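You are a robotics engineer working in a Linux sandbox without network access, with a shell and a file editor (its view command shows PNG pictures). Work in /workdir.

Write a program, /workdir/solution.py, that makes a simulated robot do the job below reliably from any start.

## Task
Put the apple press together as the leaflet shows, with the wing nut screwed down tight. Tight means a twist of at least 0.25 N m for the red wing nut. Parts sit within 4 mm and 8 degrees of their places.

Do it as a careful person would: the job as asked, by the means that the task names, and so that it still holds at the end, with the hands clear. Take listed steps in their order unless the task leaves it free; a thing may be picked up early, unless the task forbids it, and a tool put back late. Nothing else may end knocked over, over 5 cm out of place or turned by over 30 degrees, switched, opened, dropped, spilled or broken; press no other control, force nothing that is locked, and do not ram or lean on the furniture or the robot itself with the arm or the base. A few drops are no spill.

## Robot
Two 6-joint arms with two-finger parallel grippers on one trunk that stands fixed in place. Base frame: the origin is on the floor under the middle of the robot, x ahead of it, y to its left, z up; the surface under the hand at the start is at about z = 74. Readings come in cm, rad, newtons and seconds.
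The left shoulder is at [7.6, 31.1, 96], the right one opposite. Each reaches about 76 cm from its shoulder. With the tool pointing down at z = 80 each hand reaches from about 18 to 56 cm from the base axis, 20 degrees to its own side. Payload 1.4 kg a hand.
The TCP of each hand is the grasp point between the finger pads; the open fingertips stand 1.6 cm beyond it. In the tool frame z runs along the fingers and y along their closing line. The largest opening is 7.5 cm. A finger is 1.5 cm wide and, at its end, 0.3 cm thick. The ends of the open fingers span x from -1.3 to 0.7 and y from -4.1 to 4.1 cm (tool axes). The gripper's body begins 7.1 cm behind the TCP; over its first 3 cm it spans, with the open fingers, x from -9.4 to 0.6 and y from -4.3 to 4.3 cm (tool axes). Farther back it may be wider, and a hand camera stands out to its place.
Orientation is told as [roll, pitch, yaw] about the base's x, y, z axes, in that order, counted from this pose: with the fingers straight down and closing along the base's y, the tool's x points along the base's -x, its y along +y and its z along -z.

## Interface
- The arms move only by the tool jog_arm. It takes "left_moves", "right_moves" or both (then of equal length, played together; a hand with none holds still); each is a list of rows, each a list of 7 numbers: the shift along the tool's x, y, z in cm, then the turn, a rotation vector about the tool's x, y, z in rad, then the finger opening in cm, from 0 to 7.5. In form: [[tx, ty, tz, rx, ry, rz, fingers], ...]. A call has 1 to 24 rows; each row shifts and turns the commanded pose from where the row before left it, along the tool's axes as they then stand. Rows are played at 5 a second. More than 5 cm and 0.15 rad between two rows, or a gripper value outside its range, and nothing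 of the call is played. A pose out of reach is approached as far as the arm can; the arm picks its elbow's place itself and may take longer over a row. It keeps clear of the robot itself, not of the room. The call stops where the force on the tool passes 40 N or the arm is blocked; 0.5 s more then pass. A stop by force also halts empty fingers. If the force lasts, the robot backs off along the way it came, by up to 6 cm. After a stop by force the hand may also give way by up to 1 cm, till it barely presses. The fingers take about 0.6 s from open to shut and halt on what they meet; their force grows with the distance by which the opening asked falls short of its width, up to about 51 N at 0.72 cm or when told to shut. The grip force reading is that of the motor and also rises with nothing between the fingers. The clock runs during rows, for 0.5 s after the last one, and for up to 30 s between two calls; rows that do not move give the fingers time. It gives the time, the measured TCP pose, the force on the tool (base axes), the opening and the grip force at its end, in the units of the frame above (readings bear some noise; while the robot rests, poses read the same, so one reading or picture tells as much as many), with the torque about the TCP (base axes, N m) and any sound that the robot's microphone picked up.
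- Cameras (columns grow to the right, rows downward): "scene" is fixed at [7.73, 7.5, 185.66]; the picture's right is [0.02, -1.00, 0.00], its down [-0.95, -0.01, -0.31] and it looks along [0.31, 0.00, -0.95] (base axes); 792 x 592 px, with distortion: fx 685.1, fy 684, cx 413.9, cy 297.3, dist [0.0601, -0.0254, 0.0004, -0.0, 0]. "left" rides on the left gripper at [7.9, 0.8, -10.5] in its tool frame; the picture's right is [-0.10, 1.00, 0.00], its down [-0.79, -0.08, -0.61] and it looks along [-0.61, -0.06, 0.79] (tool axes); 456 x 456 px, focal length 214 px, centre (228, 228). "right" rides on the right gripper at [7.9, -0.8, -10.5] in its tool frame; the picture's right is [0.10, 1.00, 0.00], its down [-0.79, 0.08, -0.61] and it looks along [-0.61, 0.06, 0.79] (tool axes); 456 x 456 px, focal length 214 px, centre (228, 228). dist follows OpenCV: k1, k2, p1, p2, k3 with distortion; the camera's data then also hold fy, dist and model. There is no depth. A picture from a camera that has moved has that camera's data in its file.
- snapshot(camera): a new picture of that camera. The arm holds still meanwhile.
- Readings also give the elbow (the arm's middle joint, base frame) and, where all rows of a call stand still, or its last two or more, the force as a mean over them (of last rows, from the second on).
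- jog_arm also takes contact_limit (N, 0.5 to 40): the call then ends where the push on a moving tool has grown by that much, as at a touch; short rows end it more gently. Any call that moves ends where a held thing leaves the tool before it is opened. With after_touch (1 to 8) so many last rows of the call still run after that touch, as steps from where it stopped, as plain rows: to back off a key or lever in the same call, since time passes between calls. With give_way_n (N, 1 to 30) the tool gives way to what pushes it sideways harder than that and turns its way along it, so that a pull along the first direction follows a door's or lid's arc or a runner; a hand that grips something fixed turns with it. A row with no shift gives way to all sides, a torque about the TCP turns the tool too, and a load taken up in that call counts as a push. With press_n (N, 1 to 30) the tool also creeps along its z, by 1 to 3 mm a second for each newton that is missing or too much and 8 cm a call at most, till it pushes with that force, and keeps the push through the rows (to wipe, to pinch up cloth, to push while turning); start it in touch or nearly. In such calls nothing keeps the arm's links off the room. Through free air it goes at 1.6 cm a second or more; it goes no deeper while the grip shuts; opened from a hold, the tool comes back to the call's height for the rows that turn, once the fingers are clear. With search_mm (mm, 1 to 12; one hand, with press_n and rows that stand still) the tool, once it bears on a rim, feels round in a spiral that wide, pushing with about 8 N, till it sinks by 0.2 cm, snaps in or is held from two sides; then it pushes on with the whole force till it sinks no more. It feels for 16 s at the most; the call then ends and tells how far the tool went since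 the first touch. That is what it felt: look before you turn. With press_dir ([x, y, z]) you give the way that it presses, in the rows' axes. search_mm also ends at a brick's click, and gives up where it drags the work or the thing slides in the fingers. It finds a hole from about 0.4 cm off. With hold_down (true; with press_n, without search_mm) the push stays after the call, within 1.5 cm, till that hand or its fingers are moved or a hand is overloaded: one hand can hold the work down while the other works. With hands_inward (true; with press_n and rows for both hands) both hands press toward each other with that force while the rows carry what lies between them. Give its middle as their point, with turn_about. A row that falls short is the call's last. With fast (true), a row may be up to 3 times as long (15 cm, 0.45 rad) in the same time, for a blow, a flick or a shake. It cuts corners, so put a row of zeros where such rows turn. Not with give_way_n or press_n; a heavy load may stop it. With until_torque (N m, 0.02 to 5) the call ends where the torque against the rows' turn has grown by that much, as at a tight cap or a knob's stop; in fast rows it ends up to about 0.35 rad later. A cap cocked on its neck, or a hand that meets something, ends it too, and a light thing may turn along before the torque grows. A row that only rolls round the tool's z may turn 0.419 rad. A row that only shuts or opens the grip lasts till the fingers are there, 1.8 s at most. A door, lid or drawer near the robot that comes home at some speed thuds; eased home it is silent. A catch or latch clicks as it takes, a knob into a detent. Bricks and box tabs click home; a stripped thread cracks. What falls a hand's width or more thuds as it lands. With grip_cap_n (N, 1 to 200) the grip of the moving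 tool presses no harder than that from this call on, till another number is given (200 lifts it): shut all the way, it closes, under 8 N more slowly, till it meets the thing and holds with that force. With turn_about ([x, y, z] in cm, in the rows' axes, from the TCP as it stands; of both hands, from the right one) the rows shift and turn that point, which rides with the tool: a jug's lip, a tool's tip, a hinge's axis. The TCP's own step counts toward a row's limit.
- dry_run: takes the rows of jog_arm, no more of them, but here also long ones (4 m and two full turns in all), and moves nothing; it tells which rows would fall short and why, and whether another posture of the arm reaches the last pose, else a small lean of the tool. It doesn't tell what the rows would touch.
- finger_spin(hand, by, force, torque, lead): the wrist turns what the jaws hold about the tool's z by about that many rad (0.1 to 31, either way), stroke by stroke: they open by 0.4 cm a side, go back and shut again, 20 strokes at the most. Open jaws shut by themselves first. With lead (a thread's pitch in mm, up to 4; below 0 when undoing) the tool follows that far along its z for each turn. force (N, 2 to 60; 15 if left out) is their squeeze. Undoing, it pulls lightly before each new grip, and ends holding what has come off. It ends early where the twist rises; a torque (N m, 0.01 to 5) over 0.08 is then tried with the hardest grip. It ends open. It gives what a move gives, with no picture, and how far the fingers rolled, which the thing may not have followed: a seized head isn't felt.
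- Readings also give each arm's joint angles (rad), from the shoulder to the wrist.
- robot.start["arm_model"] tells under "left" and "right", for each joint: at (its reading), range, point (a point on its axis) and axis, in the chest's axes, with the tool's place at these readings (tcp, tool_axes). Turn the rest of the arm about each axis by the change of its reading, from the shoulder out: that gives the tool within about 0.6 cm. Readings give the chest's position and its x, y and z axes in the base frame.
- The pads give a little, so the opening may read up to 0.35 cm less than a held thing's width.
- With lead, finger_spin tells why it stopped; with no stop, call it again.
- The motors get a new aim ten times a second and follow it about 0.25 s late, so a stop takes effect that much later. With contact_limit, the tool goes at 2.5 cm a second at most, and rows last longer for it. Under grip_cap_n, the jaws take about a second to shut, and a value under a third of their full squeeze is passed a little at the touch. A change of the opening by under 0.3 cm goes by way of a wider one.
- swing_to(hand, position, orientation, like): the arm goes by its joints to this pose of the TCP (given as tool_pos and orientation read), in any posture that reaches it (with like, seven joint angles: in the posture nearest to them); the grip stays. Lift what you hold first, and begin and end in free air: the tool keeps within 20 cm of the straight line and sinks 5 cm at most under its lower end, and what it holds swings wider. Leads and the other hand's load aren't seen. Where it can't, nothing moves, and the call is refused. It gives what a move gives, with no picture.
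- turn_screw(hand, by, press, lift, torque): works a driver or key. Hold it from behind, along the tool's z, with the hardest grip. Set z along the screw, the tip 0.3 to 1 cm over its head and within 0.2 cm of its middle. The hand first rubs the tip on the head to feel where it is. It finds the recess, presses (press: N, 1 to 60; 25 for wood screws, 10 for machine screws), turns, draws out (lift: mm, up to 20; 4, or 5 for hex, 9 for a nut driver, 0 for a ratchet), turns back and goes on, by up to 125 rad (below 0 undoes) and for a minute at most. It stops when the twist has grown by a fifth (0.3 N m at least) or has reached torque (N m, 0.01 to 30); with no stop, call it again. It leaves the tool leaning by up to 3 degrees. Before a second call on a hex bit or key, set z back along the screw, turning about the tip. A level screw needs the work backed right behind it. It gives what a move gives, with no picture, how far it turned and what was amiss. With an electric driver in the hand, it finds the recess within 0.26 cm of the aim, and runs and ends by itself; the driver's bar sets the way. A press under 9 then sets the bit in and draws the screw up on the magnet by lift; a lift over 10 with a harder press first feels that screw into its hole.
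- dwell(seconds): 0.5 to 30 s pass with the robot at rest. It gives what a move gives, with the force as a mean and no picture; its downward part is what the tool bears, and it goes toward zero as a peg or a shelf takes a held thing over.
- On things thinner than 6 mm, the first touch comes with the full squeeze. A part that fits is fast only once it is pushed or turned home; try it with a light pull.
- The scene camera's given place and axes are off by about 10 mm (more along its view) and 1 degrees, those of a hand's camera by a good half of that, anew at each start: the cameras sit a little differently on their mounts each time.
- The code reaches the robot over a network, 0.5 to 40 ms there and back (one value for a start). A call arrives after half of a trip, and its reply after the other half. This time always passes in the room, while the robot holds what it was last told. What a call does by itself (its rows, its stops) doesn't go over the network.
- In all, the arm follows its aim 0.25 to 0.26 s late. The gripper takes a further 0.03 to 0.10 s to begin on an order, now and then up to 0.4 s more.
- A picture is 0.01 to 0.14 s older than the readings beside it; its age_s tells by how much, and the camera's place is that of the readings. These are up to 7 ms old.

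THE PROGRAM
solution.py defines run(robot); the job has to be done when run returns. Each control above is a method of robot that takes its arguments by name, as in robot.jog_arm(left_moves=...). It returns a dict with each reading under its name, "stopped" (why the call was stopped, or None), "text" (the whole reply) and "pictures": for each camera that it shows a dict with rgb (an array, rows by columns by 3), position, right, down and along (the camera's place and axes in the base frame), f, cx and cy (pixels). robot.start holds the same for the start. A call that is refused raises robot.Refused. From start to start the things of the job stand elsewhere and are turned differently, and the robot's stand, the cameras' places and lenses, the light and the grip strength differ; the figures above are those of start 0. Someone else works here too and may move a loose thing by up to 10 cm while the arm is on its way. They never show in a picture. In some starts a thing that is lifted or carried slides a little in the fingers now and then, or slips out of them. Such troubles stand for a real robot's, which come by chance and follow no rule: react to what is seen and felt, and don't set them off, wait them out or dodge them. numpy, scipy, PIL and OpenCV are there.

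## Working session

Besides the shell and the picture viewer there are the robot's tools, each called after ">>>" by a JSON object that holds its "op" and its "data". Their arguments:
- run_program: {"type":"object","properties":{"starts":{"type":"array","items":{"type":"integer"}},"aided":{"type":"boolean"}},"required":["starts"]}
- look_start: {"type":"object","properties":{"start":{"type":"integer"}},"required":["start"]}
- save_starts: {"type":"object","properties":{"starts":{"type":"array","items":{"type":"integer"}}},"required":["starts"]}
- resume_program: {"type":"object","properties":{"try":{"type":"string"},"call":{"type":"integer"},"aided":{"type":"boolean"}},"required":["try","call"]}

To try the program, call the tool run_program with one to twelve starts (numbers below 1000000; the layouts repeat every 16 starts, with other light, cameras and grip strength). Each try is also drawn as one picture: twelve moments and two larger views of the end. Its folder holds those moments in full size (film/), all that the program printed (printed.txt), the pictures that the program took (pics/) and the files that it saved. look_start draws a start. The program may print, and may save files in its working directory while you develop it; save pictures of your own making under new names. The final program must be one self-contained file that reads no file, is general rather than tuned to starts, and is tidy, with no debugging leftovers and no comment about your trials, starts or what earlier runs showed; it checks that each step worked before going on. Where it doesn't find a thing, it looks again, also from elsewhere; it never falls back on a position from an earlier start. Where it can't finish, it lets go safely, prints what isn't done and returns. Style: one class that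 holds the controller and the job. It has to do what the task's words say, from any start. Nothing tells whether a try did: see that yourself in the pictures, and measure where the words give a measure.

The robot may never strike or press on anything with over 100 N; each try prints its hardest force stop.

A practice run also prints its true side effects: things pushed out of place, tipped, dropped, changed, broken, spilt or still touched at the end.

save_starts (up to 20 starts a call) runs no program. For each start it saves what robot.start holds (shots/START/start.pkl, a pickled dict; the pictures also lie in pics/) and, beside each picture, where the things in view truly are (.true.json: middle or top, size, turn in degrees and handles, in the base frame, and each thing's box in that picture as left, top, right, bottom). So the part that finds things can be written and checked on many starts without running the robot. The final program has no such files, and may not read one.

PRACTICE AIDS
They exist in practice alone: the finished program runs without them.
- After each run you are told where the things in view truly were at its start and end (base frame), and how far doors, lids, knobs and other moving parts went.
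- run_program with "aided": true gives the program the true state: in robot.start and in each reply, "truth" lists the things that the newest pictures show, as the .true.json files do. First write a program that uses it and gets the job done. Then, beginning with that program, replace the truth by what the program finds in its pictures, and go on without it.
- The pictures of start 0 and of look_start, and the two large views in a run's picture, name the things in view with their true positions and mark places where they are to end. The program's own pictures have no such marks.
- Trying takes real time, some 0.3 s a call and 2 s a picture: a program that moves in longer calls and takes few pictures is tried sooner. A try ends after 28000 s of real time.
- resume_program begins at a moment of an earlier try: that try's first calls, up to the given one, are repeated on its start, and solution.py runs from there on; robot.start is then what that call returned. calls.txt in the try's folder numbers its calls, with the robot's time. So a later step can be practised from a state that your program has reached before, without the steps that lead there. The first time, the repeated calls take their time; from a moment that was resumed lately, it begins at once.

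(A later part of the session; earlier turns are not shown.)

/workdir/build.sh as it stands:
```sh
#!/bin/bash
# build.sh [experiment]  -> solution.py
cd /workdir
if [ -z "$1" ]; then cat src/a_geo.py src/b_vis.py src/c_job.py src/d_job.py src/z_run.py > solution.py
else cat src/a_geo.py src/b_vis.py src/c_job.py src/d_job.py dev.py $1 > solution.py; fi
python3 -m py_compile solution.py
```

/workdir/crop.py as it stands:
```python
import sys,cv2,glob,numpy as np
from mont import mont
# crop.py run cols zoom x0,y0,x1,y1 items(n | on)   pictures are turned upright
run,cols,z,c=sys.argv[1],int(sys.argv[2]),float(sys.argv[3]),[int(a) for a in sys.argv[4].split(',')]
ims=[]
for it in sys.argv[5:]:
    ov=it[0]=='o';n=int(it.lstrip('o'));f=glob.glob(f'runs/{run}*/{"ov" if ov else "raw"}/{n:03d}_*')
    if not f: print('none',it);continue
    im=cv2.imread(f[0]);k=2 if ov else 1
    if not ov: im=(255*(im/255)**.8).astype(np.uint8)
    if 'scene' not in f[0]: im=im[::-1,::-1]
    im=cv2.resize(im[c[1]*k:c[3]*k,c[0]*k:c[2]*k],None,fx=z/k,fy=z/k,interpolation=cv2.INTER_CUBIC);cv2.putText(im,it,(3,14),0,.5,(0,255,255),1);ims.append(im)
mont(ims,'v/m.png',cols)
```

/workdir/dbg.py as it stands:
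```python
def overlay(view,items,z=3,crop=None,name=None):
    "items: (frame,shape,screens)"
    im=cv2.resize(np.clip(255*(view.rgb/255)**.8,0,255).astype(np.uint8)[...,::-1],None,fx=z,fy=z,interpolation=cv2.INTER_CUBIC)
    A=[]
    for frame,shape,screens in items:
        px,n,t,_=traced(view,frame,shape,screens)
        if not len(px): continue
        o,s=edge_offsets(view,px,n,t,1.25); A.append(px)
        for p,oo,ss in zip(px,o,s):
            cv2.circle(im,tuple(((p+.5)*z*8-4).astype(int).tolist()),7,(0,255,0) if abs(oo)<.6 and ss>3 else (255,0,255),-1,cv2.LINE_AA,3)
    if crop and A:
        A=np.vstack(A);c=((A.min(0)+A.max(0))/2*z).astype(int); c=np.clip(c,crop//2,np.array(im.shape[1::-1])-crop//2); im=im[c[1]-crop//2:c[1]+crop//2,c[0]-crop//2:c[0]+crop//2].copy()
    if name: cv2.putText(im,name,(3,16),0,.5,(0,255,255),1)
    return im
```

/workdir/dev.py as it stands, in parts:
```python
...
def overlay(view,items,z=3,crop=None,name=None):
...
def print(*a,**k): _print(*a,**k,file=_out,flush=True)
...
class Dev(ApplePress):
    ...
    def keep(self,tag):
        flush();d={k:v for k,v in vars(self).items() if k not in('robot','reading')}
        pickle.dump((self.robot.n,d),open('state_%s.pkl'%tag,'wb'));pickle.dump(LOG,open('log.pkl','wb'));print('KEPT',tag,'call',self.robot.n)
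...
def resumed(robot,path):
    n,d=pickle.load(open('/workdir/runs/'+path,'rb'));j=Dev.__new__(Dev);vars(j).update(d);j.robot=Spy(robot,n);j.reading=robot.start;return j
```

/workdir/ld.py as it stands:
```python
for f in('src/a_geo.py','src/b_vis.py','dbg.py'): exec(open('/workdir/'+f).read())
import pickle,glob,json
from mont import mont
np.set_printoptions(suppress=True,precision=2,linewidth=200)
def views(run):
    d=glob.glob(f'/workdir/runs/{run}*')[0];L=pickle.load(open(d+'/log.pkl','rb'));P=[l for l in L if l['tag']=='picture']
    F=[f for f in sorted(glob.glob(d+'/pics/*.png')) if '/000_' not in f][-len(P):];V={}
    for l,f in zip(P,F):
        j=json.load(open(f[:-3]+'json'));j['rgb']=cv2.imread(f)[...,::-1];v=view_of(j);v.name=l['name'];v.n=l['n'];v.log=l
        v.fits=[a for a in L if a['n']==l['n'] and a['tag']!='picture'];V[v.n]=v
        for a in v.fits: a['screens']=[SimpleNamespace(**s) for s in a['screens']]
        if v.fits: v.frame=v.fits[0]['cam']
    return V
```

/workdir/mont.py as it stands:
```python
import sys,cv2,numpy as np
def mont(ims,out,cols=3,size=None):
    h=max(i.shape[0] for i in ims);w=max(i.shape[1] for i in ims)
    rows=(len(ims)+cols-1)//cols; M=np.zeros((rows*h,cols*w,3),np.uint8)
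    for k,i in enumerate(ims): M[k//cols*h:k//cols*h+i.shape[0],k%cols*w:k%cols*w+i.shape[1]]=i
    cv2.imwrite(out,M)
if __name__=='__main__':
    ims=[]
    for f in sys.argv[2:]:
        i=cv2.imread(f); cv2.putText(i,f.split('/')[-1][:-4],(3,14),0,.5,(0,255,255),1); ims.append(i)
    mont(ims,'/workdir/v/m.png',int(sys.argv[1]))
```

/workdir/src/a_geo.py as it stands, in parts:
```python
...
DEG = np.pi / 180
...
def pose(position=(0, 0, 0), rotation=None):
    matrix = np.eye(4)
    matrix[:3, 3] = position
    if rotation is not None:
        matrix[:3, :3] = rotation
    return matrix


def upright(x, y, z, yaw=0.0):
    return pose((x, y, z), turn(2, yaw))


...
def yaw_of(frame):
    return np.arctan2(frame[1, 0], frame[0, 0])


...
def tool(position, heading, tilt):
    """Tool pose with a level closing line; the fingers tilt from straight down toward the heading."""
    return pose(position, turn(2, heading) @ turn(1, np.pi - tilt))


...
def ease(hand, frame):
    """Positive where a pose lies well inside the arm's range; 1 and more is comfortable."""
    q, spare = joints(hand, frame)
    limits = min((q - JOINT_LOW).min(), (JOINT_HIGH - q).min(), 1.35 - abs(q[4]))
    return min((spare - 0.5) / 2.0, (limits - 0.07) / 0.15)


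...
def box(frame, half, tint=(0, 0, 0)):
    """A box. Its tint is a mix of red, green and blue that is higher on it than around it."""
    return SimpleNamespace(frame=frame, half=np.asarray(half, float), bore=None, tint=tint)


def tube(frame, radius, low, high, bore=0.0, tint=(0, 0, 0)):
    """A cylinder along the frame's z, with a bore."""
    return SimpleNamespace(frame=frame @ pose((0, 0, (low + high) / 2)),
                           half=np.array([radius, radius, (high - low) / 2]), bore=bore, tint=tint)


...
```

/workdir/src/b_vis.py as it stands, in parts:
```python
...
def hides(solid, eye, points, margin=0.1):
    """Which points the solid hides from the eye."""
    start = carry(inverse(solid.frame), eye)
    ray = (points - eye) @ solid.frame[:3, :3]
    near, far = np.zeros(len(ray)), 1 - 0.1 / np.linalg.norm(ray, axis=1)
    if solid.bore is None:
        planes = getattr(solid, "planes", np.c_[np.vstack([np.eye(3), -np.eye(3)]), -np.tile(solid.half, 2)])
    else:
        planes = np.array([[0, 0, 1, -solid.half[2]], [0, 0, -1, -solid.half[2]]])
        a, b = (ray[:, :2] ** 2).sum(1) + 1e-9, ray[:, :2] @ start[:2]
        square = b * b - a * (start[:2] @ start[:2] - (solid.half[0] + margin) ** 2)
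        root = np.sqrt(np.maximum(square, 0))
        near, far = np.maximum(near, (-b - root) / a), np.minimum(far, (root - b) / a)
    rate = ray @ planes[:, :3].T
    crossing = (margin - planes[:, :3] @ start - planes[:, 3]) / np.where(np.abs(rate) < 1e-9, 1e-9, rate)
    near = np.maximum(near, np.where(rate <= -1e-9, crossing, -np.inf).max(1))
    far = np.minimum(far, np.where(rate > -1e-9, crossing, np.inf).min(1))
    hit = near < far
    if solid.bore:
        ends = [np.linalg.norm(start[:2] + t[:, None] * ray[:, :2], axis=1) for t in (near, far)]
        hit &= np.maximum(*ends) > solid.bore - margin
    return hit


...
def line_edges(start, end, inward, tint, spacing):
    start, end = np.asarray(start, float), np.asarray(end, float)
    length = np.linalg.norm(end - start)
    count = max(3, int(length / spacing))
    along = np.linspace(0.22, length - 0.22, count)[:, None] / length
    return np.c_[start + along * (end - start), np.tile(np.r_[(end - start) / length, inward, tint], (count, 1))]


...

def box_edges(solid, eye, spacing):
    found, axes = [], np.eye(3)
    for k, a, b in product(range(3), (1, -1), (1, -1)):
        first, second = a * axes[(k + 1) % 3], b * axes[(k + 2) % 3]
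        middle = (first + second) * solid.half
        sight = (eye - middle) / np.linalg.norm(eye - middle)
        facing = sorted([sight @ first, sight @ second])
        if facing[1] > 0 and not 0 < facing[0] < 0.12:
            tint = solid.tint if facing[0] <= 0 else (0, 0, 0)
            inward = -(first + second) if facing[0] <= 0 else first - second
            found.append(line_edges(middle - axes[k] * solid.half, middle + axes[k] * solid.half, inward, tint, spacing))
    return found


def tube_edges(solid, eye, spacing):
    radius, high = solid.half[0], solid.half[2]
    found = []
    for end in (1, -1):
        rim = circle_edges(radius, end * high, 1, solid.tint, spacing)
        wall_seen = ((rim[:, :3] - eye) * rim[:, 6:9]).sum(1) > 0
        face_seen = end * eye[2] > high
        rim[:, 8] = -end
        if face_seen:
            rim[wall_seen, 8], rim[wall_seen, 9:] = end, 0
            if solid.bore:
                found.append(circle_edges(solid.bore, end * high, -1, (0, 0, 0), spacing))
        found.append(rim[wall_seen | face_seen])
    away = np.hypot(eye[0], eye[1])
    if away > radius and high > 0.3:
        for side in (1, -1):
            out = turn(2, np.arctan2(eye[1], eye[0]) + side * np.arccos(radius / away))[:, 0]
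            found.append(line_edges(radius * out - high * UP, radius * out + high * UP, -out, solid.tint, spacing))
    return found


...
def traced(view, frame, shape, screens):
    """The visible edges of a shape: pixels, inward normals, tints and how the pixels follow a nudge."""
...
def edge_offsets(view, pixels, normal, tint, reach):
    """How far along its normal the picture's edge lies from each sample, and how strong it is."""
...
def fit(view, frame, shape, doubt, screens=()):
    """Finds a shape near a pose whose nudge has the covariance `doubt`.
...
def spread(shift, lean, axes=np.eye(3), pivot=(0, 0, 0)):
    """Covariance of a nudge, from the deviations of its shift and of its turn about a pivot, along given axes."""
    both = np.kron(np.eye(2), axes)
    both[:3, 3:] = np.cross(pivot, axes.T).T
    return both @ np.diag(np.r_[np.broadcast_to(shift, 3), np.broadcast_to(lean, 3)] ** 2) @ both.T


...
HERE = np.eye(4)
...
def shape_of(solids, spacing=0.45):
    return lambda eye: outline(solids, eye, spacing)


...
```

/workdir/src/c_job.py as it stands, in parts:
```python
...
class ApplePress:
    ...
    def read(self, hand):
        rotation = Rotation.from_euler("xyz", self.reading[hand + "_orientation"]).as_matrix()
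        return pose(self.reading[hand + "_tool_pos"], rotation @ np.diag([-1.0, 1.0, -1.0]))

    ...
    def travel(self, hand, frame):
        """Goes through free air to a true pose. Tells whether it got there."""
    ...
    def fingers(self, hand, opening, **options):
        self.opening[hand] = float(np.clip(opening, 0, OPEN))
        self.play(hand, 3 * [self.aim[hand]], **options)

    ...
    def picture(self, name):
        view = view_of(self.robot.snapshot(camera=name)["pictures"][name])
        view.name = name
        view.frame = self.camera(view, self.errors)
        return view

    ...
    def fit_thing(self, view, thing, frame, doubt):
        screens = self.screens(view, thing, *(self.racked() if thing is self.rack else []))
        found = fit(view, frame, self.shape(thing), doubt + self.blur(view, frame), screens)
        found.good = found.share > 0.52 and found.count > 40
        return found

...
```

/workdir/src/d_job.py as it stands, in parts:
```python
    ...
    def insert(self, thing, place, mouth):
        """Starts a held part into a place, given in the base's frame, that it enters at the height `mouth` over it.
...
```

```bash
cd /workdir; cat runs/010*/dbg.txt | grep -v "see_base share 0.[78]\|travel" | cut -c1-130
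```

```text
PART hoop left 25 0 3.50076163454775 0.0
   fit 295 left fit_thing:hoop share 0.72/286 [ 0.15 -0.16 -0.48  0.43  0.13 -0.01] sd [0.1 0.1 0.1 0.1 0.1 1.2]
  shut 2.37 [ 2.99  0.93  0.96  0.59 -0.66  0.03]
   fit 303 left see_load:hoop share 0.55/190 [ 0.06 -0.07  0.64 -3.12 -0.03  0.12] sd [0.2 0.2 0.1 0.1 0.1 0.8]
  seen [-4.35  0.96 34.48 -2.54  0.59  0.13]
   lower 24.4 [-0.33  0.53 24.43 -0.03  0.03  0.05] [-0.8, -0.1, -0.6]
   lower 21.2 [ 0.02  0.12 22.41 -0.03  0.15  0.05] [0.2, -0.1, -0.3]
   lower 18.0 [ 0.02 -0.25 17.6   0.08  0.15 -0.02] [1.7, -0.2, -0.4]
   lower 17.5 [-0.08 -0.24 17.5   0.08  0.15 -0.02] [0.6, 0.3, -0.8]
   lower 14.0 [-0.8   0.31 12.43  0.14  0.26  0.  ] [2.8, -1.8, -0.3]
   lower 10.5 [ 0.09  0.08  9.57  0.03  0.03 -0.04] [2.6, -1.9, -0.7]
   lower 7.0 [-0.12  0.4   6.5   0.08  0.15 -0.02] [1.8, -0.5, -1.3]
   lower 2.5 [ 0.16 -0.19  2.6   0.08  0.09 -0.02] [-1.9, 1.4, -2.4]
   lower -1.5 [ 0.53 -0.39  1.46  0.07 -0.25 -0.01] [3.3, -2.7, 5.2]
   lower -5.0 [ 1.18 -0.02  0.79 -0.04 -0.48 -0.12] [1.9, -2.2, 8.2]
   fit 317 left fit_thing:hoop share 0.71/291 [ 0.28 -0.12 -0.25 -0.12 -0.07 -0.04] sd [0.1 0.1 0.1 0.1 0.1 0.6]
KEPT hoop call 319
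PART plate right 25 15 2.732142857142857 5.464285714285714
   fit 322 right fit_thing:plate share 0.70/219 [-0.29  0.1  -0.17 -0.24  0.01 -0.02] sd [0.1 0.1 0.2 0.2 0.2 1.2]
  shut 3.94 [-0.09  0.   -0.74 -0.16 -0.21 -0.32]
   fit 329 right see_load:plate share 0.65/176 [-0.1   0.02  0.12 -0.55  0.81  0.02] sd [0.2 0.1 0.1 0.2 0.2 0.9]
  seen [ -6.14  -1.82 145.19  -1.09   1.9    0.12]
   lower 146.4 [  0.    -0.44 146.25   0.08   0.18  -0.11] [5.4, 3.7, -0.1]
   lower 143.2 [  0.14   1.16 142.99   0.03  -0.13  -0.04] [5.4, 4.2, 0.2]
   lower 140.0 [ -0.57  -0.43 139.89   0.04  -0.13  -0.15] [5.2, 3.1, -1.1]
   lower 139.0 [  0.3    0.46 140.74   0.19  -0.33  -0.04] [-2.9, -1.3, -3.6]
   lower 137.2 [  0.37  -0.49 136.77   0.14  -0.11  -0.16] [1.8, 1.2, 0.1]
   lower 133.7 [  0.38  -0.1  133.27   0.03  -0.13  -0.21] [3.1, 1.8, -0.8]
   lower 130.2 [  0.24  -0.1  128.78   0.07  -0.    -0.07] [4.0, 3.0, -0.7]
   lower 128.5 [ -0.08  -0.11 126.98   0.07  -0.    -0.07] [2.9, 2.9, -0.8]
   lower 117.0 [  0.32  -0.18 117.87   0.06  -0.    -0.19] [2.8, 2.8, -2.1]
   lower 107.0 [ -0.1   -0.54 107.97   0.06  -0.    -0.19] [3.7, 2.8, -1.6]
   lower 97.0 [-0.49 -0.2  97.58  0.06 -0.   -0.07] [2.2, 3.2, -0.6]
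   lower 87.0 [-0.21  0.   89.35  0.16 -0.22 -0.16] [1.4, 1.7, -1.0]
   lower 77.0 [-0.44 -0.43 80.05  0.18 -0.33 -0.16] [-1.0, 0.0, -1.0]
   lower 67.0 [-0.8   0.11 70.67  0.18 -0.33 -0.16] [-0.5, -1.1, -0.1]
   lower 57.0 [-0.56  0.45 61.19  0.18 -0.33 -0.16] [-0.1, -0.9, -0.1]
   lower 54.6 [-0.58  0.03 57.72  0.16 -0.22 -0.16] [-2.0, -0.9, -2.9]
   fit 349 right fit_thing:plate share 0.78/43 [-0.05  0.04 -0.17  0.05 -0.48  0.02] sd [1.4 0.5 1.7 0.4 0.4 0.6]
KEPT plate call 351
PART spacer right 25 45 1.310777690960812 2.535000000000001
   fit 355 right fit_thing:spacer share 0.73/119 [-0.21  0.07 -0.18 -0.12 -0.05 -0.  ] sd [0.3 0.1 0.3 0.2 0.2 1.2]
  shut 4.96 [ 0.95  0.    0.18  0.02 -0.42 -0.04]
   fit 362 right see_load:spacer share 0.65/94 [-0.14 -0.07 -0.15  0.83 -1.28  0.  ] sd [0.3 0.3 0.2 0.3 0.3 0.9]
  seen [ -4.06  -4.75 103.98   0.21  -0.77  -0.29]
   lower 104.9 [  0.38   0.52 105.08   0.12  -0.13   0.1 ] [-6.5, -4.8, -3.5]
   lower 101.7 [ -0.81  -0.69 100.77  -0.08   0.23   0.04] [1.5, 0.6, 1.0]
   lower 98.5 [-1.1   0.08 97.49 -0.08  0.38  0.15] [2.9, 1.0, 1.3]
   lower 96.0 [-0.03  0.16 96.25 -0.08  0.23  0.16] [1.6, 0.4, 0.8]
   lower 92.7 [-0.17  0.55 88.96  0.04 -0.05  0.11] [0.8, 1.2, -0.9]
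   lower 89.2 [-0.7   0.45 86.27 -0.11 -0.04  0.18] [-1.2, -1.1, -2.5]
   lower 85.7 [ 0.17  0.14 83.05 -0.08 -0.08  0.06] [3.1, 2.3, 0.1]
   lower 85.5 [ 0.17  0.14 83.05 -0.08 -0.08  0.06] [4.7, 1.7, 1.2]
   lower 73.1 [-0.25  0.07 72.07 -0.08  0.07  0.05] [4.7, 2.9, 0.4]
   lower 63.1 [-0.43  0.79 63.04 -0.08 -0.08  0.  ] [3.5, 2.2, 0.8]
   lower 53.1 [-0.44  0.63 53.84 -0.08 -0.08  0.  ] [-0.9, -0.3, -1.9]
   lower 43.1 [-0.64  0.2  44.04 -0.04 -0.13  0.  ] [4.7, 3.4, -0.2]
   lower 33.1 [ 0.12  0.19 35.13  0.04 -0.21  0.  ] [-2.7, -2.5, -1.1]
   lower 25.4 [-0.17  0.05 27.35  0.04 -0.21  0.  ] [1.3, 0.2, 0.8]
   fit 380 right see_base share 0.69/105 [ 0.   -0.01 -0.04  0.23  0.17 -0.  ] sd [0.1 0.1 0.2 0.1 0.1 0.2]
   fit 380 right fit_thing:spacer share 0.81/76 [-0.08 -0.07  0.15  0.1  -0.01 -0.06] sd [0.4 0.4 0.5 0.4 0.4 0.6]
KEPT spacer call 382
PART spacer right 25 0 0.0 0.0
   fit 385 right fit_thing:spacer share 0.70/119 [-0.35  0.23 -0.18 -0.12 -0.02 -0.04] sd [0.3 0.1 0.3 0.2 0.2 1.2]
  shut 4.96 [ 0.9  -0.05  0.15  0.05  0.   -0.03]
   fit 392 right see_load:spacer share 0.69/92 [-0.18  0.05 -0.   -0.52  1.28  0.02] sd [0.3 0.1 0.2 0.3 0.2 0.9]
  seen [-4.77 -1.1  69.8  -0.8   1.78 -0.02]
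   lower 67.6 [-0.55  0.41 67.36  0.06 -0.04 -0.12] [4.6, 3.7, 1.0]
   lower 64.4 [-0.05  0.42 63.82  0.16 -0.16 -0.12] [3.7, 4.0, 0.2]
   lower 61.2 [ 0.57 -0.58 61.02 -0.03 -0.14  0.18] [3.4, 2.8, -0.1]
   lower 61.0 [ 0.02 -0.27 60.54 -0.02 -0.02  0.23] [4.7, 4.3, 1.2]
   lower 57.0 [ 0.25 -0.43 58.73 -0.08 -0.14  0.15] [1.3, 1.8, 0.9]
   lower 53.5 [ 0.12 -0.07 55.02 -0.08 -0.14  0.15] [1.9, 0.5, 1.0]
   lower 50.5 [ 0.27 -0.29 52.22 -0.08 -0.14  0.15] [2.0, 2.5, 0.3]
   lower 42.2 [-0.05 -0.75 40.72 -0.03 -0.02  0.06] [3.9, 2.2, 1.5]
   lower 32.2 [ 0.19 -0.77 31.39  0.07 -0.14  0.11] [4.1, 3.2, 0.5]
   lower 22.2 [ 0.02 -0.9  20.78  0.16 -0.26  0.05] [1.4, 1.6, -0.8]
   lower 12.2 [ 0.27 -0.36 14.18  0.16 -0.26  0.05] [-0.7, 0.3, 2.1]
   lower 2.2 [ 0.2  -0.52  4.22  0.17 -0.15  0.05] [-0.9, 0.1, 0.2]
   lower -5.0 [ 0.56 -0.65 -1.01  0.21 -0.38  0.08] [3.0, 2.7, 8.4]
   fit 409 right fit_thing:spacer share 0.56/99 [-0.02 -0.07  0.11  0.01 -0.11 -0.05] sd [0.5 0.2 0.4 0.4 0.3 0.6]
KEPT spacer call 411
PART collar right 20 30 2.9852557653851246 0.4833333333333343
   fit 414 right fit_thing:collar share 0.80/82 [-0.2   0.21  0.02 -0.02  0.    0.01] sd [0.5 0.1 0.5 0.3 0.3 1.2]
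  shut 3.39 [ 0.72  1.47  0.26  0.12  0.01 -0.03]
   fit 421 right see_load:collar share 0.58/59 [-0.12  0.03  0.   -1.    1.76  0.02] sd [0.9 0.6 0.7 0.7 0.7 0.9]
  seen [-4.12 -3.04 37.   -0.87  1.61 -0.39]
   lower 28.9 [-0.93 -0.11 28.33 -0.06  0.55 -0.01] [5.7, 4.6, 1.0]
   lower 26.0 [ 0.15  0.61 26.03 -0.11  0.    0.26] [-2.2, -1.1, -3.4]
   lower 22.5 [ 0.4   0.12 22.81 -0.01 -0.07  0.28] [4.7, 3.6, -0.3]
   lower 19.0 [ 0.53  0.2  19.57  0.05 -0.3   0.26] [6.3, 3.1, -0.3]
   lower 15.5 [ 0.59  0.37 16.47  0.05 -0.3   0.26] [4.1, 2.9, -0.6]
   lower 12.5 [ 0.83  0.33 12.06  0.05 -0.3   0.26] [4.7, 3.5, -0.4]
   lower 8.5 [ 0.56  0.01  8.16  0.05 -0.3   0.26] [5.7, 4.3, -0.8]
   lower 4.8 [ 0.72  0.17  4.16  0.05 -0.3   0.26] [5.3, 3.4, -0.8]
   fit 433 right fit_thing:collar share 0.43/65 [-0.12 -0.09  0.15  0.06 -0.07 -0.08] sd [0.8 0.5 0.8 0.5 0.5 0.6]
KEPT collar call 435
KEPT end call 435
```

```bash
cd /workdir
cat > x5.py <<'EOF'
def run(robot):
    j=resumed(robot,'010_start0/state_collar.pkl');nut=j.parts[5];h='right'
    try:
        j.fingers(h,7.5);y=yaw_of(nut.frame);c=nut.frame[:3,3];print(y*57.3)
        for hd,t in ((y,25),(y,5),(y+np.pi/2,10),(y+np.pi/2,35),(y+np.pi/2,55),(y,55),(y+.8,30)):
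            f=tool(c+[0,0,4.5 if t<50 else 6],hd,t*DEG)
            if ease(h,f)>0 and j.travel(h,f): v=j.picture(h);j.fit_thing(v,nut,nut.frame,spread((.5,.5,.1),(.004,.004,.1)))
    finally: j.keep('end')
EOF
./build.sh x5.py
```

```text
(no output)
```

>>> {"op": "resume_program", "data": {"try": "010_start0", "call": 435, "aided": true}}

```text
start 0: the program ran to its end; ended at 771 s after 16 calls; force stops 0; side effects: none; picture: runs/011_start0/film.png
truly, at the start (base frame, cm): beech stave middle [44.8, 30.9, 80.0], turned -101.0 degrees; beech stave middle [44.0, 26.7, 80.0], turned -101.0 degrees; beech stave middle [43.3, 22.6, 80.0], turned -101.0 degrees; beech stave middle [42.5, 18.5, 80.0], turned -101.0 degrees; beech stave middle [41.7, 14.3, 80.0], turned -101.0 degrees; beech stave middle [38.9, 32.0, 80.0], turned -101.0 degrees; beech stave middle [38.1, 27.8, 80.0], turned -101.0 degrees; beech stave middle [37.4, 23.7, 80.0], turned -101.0 degrees; beech stave middle [36.6, 19.6, 80.0], turned -101.0 degrees; beech stave middle [35.8, 15.4, 80.0], turned -101.0 degrees; steel hoop middle [57.1, 15.8, 74.9], turned 90.0 degrees; round pressing plate middle [42.3, -25.1, 76.1], turned -16.0 degrees; spacer block middle [36.5, -35.9, 75.7], turned -136.0 degrees; spacer block middle [56.1, -20.1, 75.7], turned -73.0 degrees; brass thrust collar middle [31.6, -11.3, 74.6], turned -32.0 degrees; red wing nut middle [45.5, -43.9, 75.5], turned -56.0 degrees
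truly, at the end (base frame, cm): beech stave middle [44.0, -5.3, 83.0], turned -162.0 degrees; beech stave middle [55.0, -1.7, 83.0], turned -161.0 degrees; beech stave middle [53.0, -8.2, 83.0], turned -54.0 degrees; beech stave middle [46.1, 1.2, 83.0], turned -54.0 degrees; beech stave middle [44.0, -1.7, 83.0], turned 162.0 degrees; beech stave middle [55.1, -5.3, 83.0], turned -18.0 degrees; beech stave middle [52.9, 1.2, 83.0], turned -125.0 degrees; beech stave middle [46.1, -8.2, 83.0], turned -126.0 degrees; steel hoop middle [49.7, -3.4, 87.3], turned 94.0 degrees; round pressing plate middle [49.5, -3.5, 80.1], turned -2.0 degrees; spacer block middle [49.5, -3.6, 87.5], turned -136.0 degrees; spacer block middle [49.5, -3.6, 84.0], turned -31.0 degrees; brass thrust collar middle [30.8, -3.7, 74.6], turned 59.0 degrees; red wing nut middle [45.5, -43.9, 75.5], turned -56.0 degrees; green press base middle [48.2, -3.5, 82.9], turned -90.0 degrees; stave stand middle [40.3, 23.1, 75.4], turned -101.0 degrees
```

```bash
cd /workdir; cat runs/011*/dbg.txt | cut -c1-130;  python3 crop.py 011_start0 4 3 160,215,300,335 $(ls runs/011_start0/raw | cut -c1-3)
```

```text
-58.150140418392276
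   call 437 jog_arm None ["right hand out of reach, approached as far as the arm can: row 6 (row 6: the arm would meet the robot's
  travel 437 right [ 44.22 -44.89  78.5 ] False 1.9s t=745 off [-28.21   6.48  17.15   4.82   4.32  13.83]
  travel 439 right [ 44.22 -44.89  78.5 ] True 4.9s t=750 off [-0.07 -0.02  0.06 -0.07 -0.09  0.32]
   fit 440 right fit_thing:nut share 0.39/117 [-0.47  0.35  0.13 -0.03  0.08  0.12] sd [0.4 0.5 0.9 0.3 0.3 0.3]
  travel 441 right [ 44.22 -44.89  78.5 ] True 5.2s t=756 off [-0.05 -0.14  0.12 -0.12  0.14 -0.32]
   fit 442 right fit_thing:nut share 0.32/138 [-0.61  0.2   0.02  0.02  0.   -2.33] sd [0.3 0.3 0.5 0.3 0.3 0.6]
  travel 443 right [ 44.22 -44.89  78.5 ] True 2.4s t=758 off [-0.11 -0.01 -0.09  0.17  0.89 -0.27]
   fit 444 right fit_thing:nut share 0.35/124 [-0.42  0.08 -0.01  0.07 -0.09  5.96] sd [0.4 0.3 0.3 0.3 0.3 1.2]
  travel 445 right [ 44.22 -44.89  80.  ] True 2.2s t=761 off [-0.07 -0.07 -0.17 -0.1   0.54  0.03]
   fit 446 right fit_thing:nut share 0.36/132 [-0.4   0.15  0.04  0.02 -0.1   1.76] sd [0.5 0.4 0.2 0.3 0.3 2.1]
  travel 448 right [ 44.22 -44.89  80.  ] True 5.9s t=768 off [ 0.04  0.05 -0.07  0.21  0.35  0.54]
   fit 449 right fit_thing:nut share 0.44/102 [-0.42  0.12  0.09  0.04  0.03 -0.96] sd [0.4 0.6 0.2 0.2 0.3 0.4]
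  travel 450 right [ 44.22 -44.89  78.5 ] True 2.5s t=771 off [ 0.09 -0.06  0.14 -0.02 -0.23 -0.48]
   fit 451 right fit_thing:nut share 0.35/144 [-0.6   0.08 -0.13  0.03  0.01  1.21] sd [0.5 0.2 0.4 0.3 0.3 0.4]
KEPT end call 451
```

View /workdir/v/m.png

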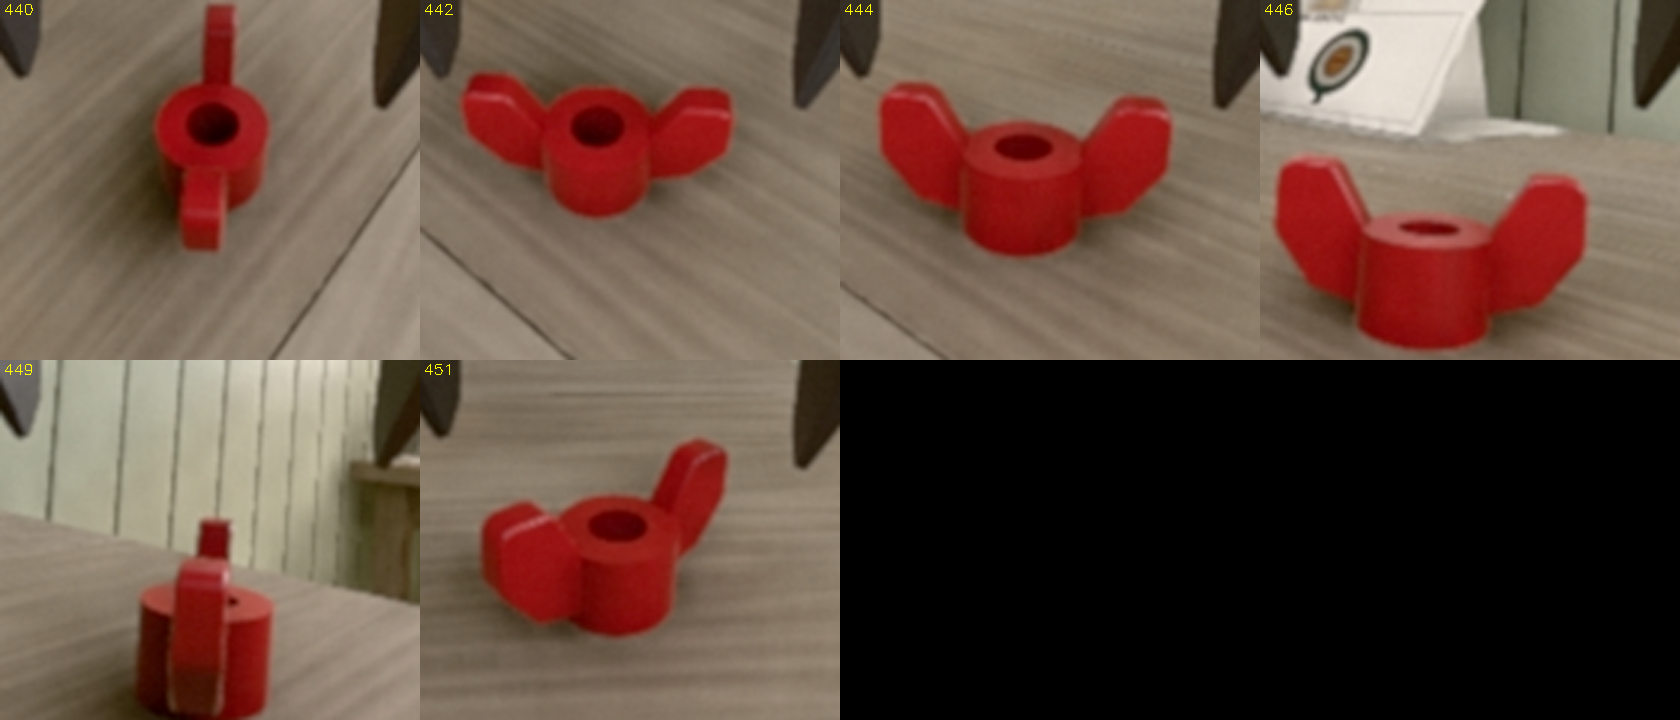

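```bash
cd /workdir; grep "call 437" runs/011*/dbg.txt; sed -n '411,437p' runs/010_start0/calls.txt | tr '\n' ';'; echo; sed -n '411,437p' runs/011_start0/calls.txt | tr '\n' ';'; ls runs/011_start0 runs/011_start0/film; ls runs/011_start0/pics | tail -22 | tr '\n' ' '
```

```text
   call 437 jog_arm None ["right hand out of reach, approached as far as the arm can: row 6 (row 6: the arm would meet the robot's body; short by 2.7 cm and 0.035 rad)"]
411 706.5 s jog_arm;412 708.1 s jog_arm;413 713.1 s jog_arm;414 713.1 s snapshot;415 714.2 s jog_arm;416 716.2 s jog_arm;417 717.1 s jog_arm;418 718.4 s jog_arm;419 720.6 s jog_arm;420 725.0 s jog_arm;421 725.1 s snapshot;422 726.3 s jog_arm;423 727.4 s jog_arm;424 728.6 s jog_arm;425 729.7 s jog_arm;426 730.9 s jog_arm;427 732.0 s jog_arm;428 733.2 s jog_arm;429 734.3 s jog_arm;430 735.5 s jog_arm;431 736.8 s jog_arm;432 738.5 s jog_arm;433 738.6 s snapshot;434 744.4 s jog_arm;435 746.5 s jog_arm;
411 706.5 s jog_arm;412 708.0 s jog_arm;413 713.0 s jog_arm;414 713.0 s snapshot;415 714.1 s jog_arm;416 716.1 s jog_arm;417 717.0 s jog_arm;418 718.3 s jog_arm;419 720.5 s jog_arm;420 723.0 s jog_arm;421 723.0 s snapshot;422 724.3 s jog_arm;423 725.4 s jog_arm;424 726.6 s jog_arm;425 727.7 s jog_arm;426 728.9 s jog_arm;427 730.0 s jog_arm;428 731.1 s jog_arm;429 732.3 s jog_arm;430 733.4 s jog_arm;431 734.8 s jog_arm;432 736.5 s jog_arm;433 736.6 s snapshot;434 741.2 s jog_arm;435 742.1 s jog_arm;436 743.4 s jog_arm;437 745.2 s jog_arm;runs/011_start0:
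calls.txt
dbg.txt
film
film.png
log.pkl
ov
pics
printed.txt
raw
solution.py
state_end.pkl

runs/011_start0/film:
00_499s.png
01_527s.png
02_558s.png
03_558s.png
04_588s.png
05_619s.png
06_656s.png
07_692s.png
08_729s.png
09_729s.png
10_768s.png
11_771s.png
490_right.json 490_right.png 492_right.json 492_right.png 494_right.json 494_right.png 496_right.json 496_right.png 500_right.json 500_right.png 502_right.json 502_right.png 
```

```bash
cd /workdir; python3 - <<'EOF'
s=open('src/a_geo.py').read()
s=s.replace('''def tube(frame''','''def prism(frame, profile, half_thickness, tint=(0, 0, 0)):
    """A convex profile in the frame's x and z, drawn out along y. For clearances it counts as its box."""
    profile = np.insert(np.array(profile, float), 1, 0, axis=1)
    middle = (profile.max(0) + profile.min(0)) / 2
    solid = box(frame @ pose(middle), profile.max(0) - middle + [0, half_thickness, 0], tint)
    solid.profile = profile - middle
    return solid


def faces(solid):
    """The corners of a box's or prism's profile and its planes: one from each corner on, and the two ends."""
    corners = getattr(solid, "profile", solid.half * [(1, 0, 1), (1, 0, -1), (-1, 0, -1), (-1, 0, 1)])
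    normals = (np.roll(corners, -1, 0) - corners)[:, ::-1] * [-1, 0, 1]
    normals = normals / np.linalg.norm(normals, axis=1, keepdims=True)
    ends = [(0, side, 0, -solid.half[1]) for side in (1, -1)]
    return corners, np.vstack([np.c_[normals, -(normals * corners).sum(1)], ends])


def tube(frame''',1)
open('src/a_geo.py','w').write(s)
s=open('src/b_vis.py').read()
s=s.replace('''getattr(solid, "planes", np.c_[np.vstack([np.eye(3), -np.eye(3)]), -np.tile(solid.half, 2)])''','''solid.planes if hasattr(solid, "planes") else faces(solid)[1]''')
a=s.index("def box_edges");b=s.index("def tube_edges")
s=s[:a]+'''def box_edges(solid, eye, spacing):
    corners, planes = faces(solid)
    sides, across, lines, found = planes[:-2, :3], solid.half * [0, 1, 0], [], []
    for k, corner in enumerate(corners):
        lines.append((corner - across, corner + across, sides[k - 1], sides[k]))
        lines += [(corner + way * across, corners[k + 1 - len(corners)] + way * across, sides[k], np.array([0, way, 0]))
                  for way in (1, -1)]
    for start, end, first, second in lines:
        sight = (eye - (start + end) / 2) / np.linalg.norm(eye - (start + end) / 2)
        least, most = sorted([sight @ first, sight @ second])
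        if np.linalg.norm(end - start) > 0.55 and most > 0 and (least <= 0 or least > 0.12 and first @ second < 0.3):
            inward, tint = (-(first + second), solid.tint) if least <= 0 else (first - second, (0, 0, 0))
            found.append(line_edges(start, end, inward, tint, spacing))
    return found


'''+s[b:]
open('src/b_vis.py','w').write(s)
EOF
cat > t7.py <<'EOF'
from ld import *
V=list(views('011_start0').values())
RED=(1,-1,0)
def make(p):
    prof=[(1.15,p[2]),(p[3],3.0),(p[4],3.0),(p[11],p[5]),(p[11],p[6]),(p[7],p[8]),(1.15,p[9])]
    return [tube(HERE,p[12],0,p[0],p[1],RED)]+[prism(upright(0,0,0,y),prof,p[10],RED) for y in(0,np.pi)]
p=np.array([2.0,.55,1.9,2.0,2.8,2.65,1.75,2.05,.55,.4,.35,3.0,1.25])
for it in range(5):
    use=[(v,fit(v,v.fits[0]['frame'],shape_of(make(p),.2),spread(.3,(.01,.01,.05)),v.fits[0]['screens'][-4:]),v.fits[0]['screens'][-4:]) for v in V]
    def sc_(p):
        t=0
        for v,r,sc in use:
            px,n,ti,_=traced(v,r.frame,shape_of(make(p),.2),sc);o,s=edge_offsets(v,px,n,ti,1.5);t+=(s**2/(s**2+9)*np.exp(-(o/.6)**2)).mean()
        return t/len(use)
    for k in range(len(p)):
        p=max([p+np.eye(len(p))[k]*d for d in np.array([-2,-1,0,1,2])*(.08,.05,.04,.025,.012)[it]],key=sc_)
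    print(p,round(sc_(p),2),[round(r.share,2) for v,r,sc in use])
mont([overlay(v,[(r.frame,shape_of(make(p),.2),sc)],z=4,crop=440)[::-1,::-1] for v,r,sc in use[:4]],'v/m.png',4)
EOF
python3 t7.py
```

```text
[2.   0.55 1.98 2.   2.8  2.65 1.75 2.05 0.55 0.4  0.35 3.   1.25] 0.49 [np.float64(0.63), np.float64(0.53), np.float64(0.44), np.float64(0.52), np.float64(0.53), np.float64(0.47)]
[2.   0.55 1.98 2.   2.8  2.7  1.75 2.05 0.55 0.4  0.35 3.   1.25] 0.49 [np.float64(0.62), np.float64(0.55), np.float64(0.46), np.float64(0.52), np.float64(0.53), np.float64(0.47)]
[2.   0.59 2.02 2.   2.8  2.78 1.75 2.05 0.55 0.4  0.35 3.   1.25] 0.49 [np.float64(0.62), np.float64(0.54), np.float64(0.46), np.float64(0.53), np.float64(0.53), np.float64(0.47)]
[2.   0.59 2.07 2.   2.8  2.83 1.77 2.02 0.58 0.43 0.35 3.   1.25] 0.51 [np.float64(0.63), np.float64(0.6), np.float64(0.49), np.float64(0.52), np.float64(0.54), np.float64(0.5)]
[1.99 0.6  2.09 2.01 2.78 2.85 1.79 2.01 0.59 0.45 0.35 3.   1.26] 0.54 [np.float64(0.63), np.float64(0.63), np.float64(0.51), np.float64(0.54), np.float64(0.54), np.float64(0.52)]
```

View /workdir/v/m.png

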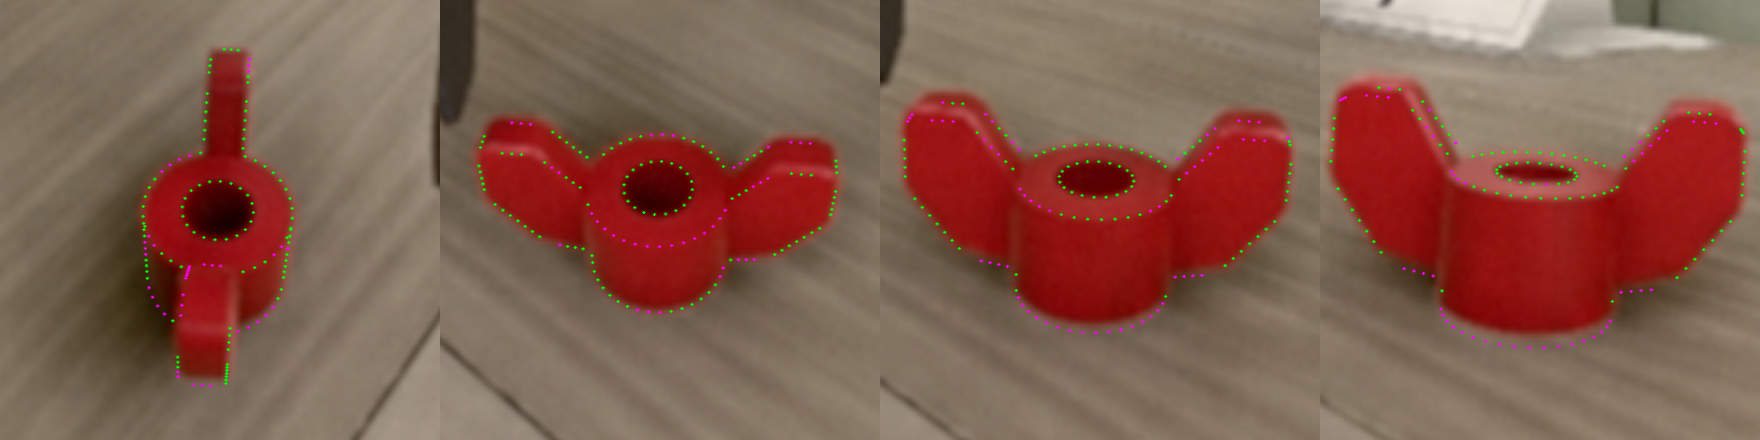

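```bash
cd /workdir; ls; cat build.sh; wc -l src/*.py dev.py
```

```text
__pycache__
b1.pkl
b1.py
b2.py
b3.py
b4.py
bases.json
build.sh
c1.py
crop.py
dbg.py
dev.py
e1.py
e2.py
e3.py
f1.py
head.py
kin.py
kin2.py
ld.py
lib0.py
mont.py
p1.py
pics
runs
shots
solution.py
src
start0
t1.py
t2.py
t3.py
t4.py
t5.py
t6.py
t7.py
v
vis0.py
x1.py
x2.py
x3.py
x4.py
x5.py
#!/bin/bash
# build.sh [experiment]  -> solution.py
cd /workdir
if [ -z "$1" ]; then cat src/a_geo.py src/b_vis.py src/c_job.py src/d_job.py src/z_run.py > solution.py
else cat src/a_geo.py src/b_vis.py src/c_job.py src/d_job.py dev.py $1 > solution.py; fi
python3 -m py_compile solution.py
  309 src/a_geo.py
  374 src/b_vis.py
  343 src/c_job.py
  200 src/d_job.py
   65 dev.py
 1291 total
```

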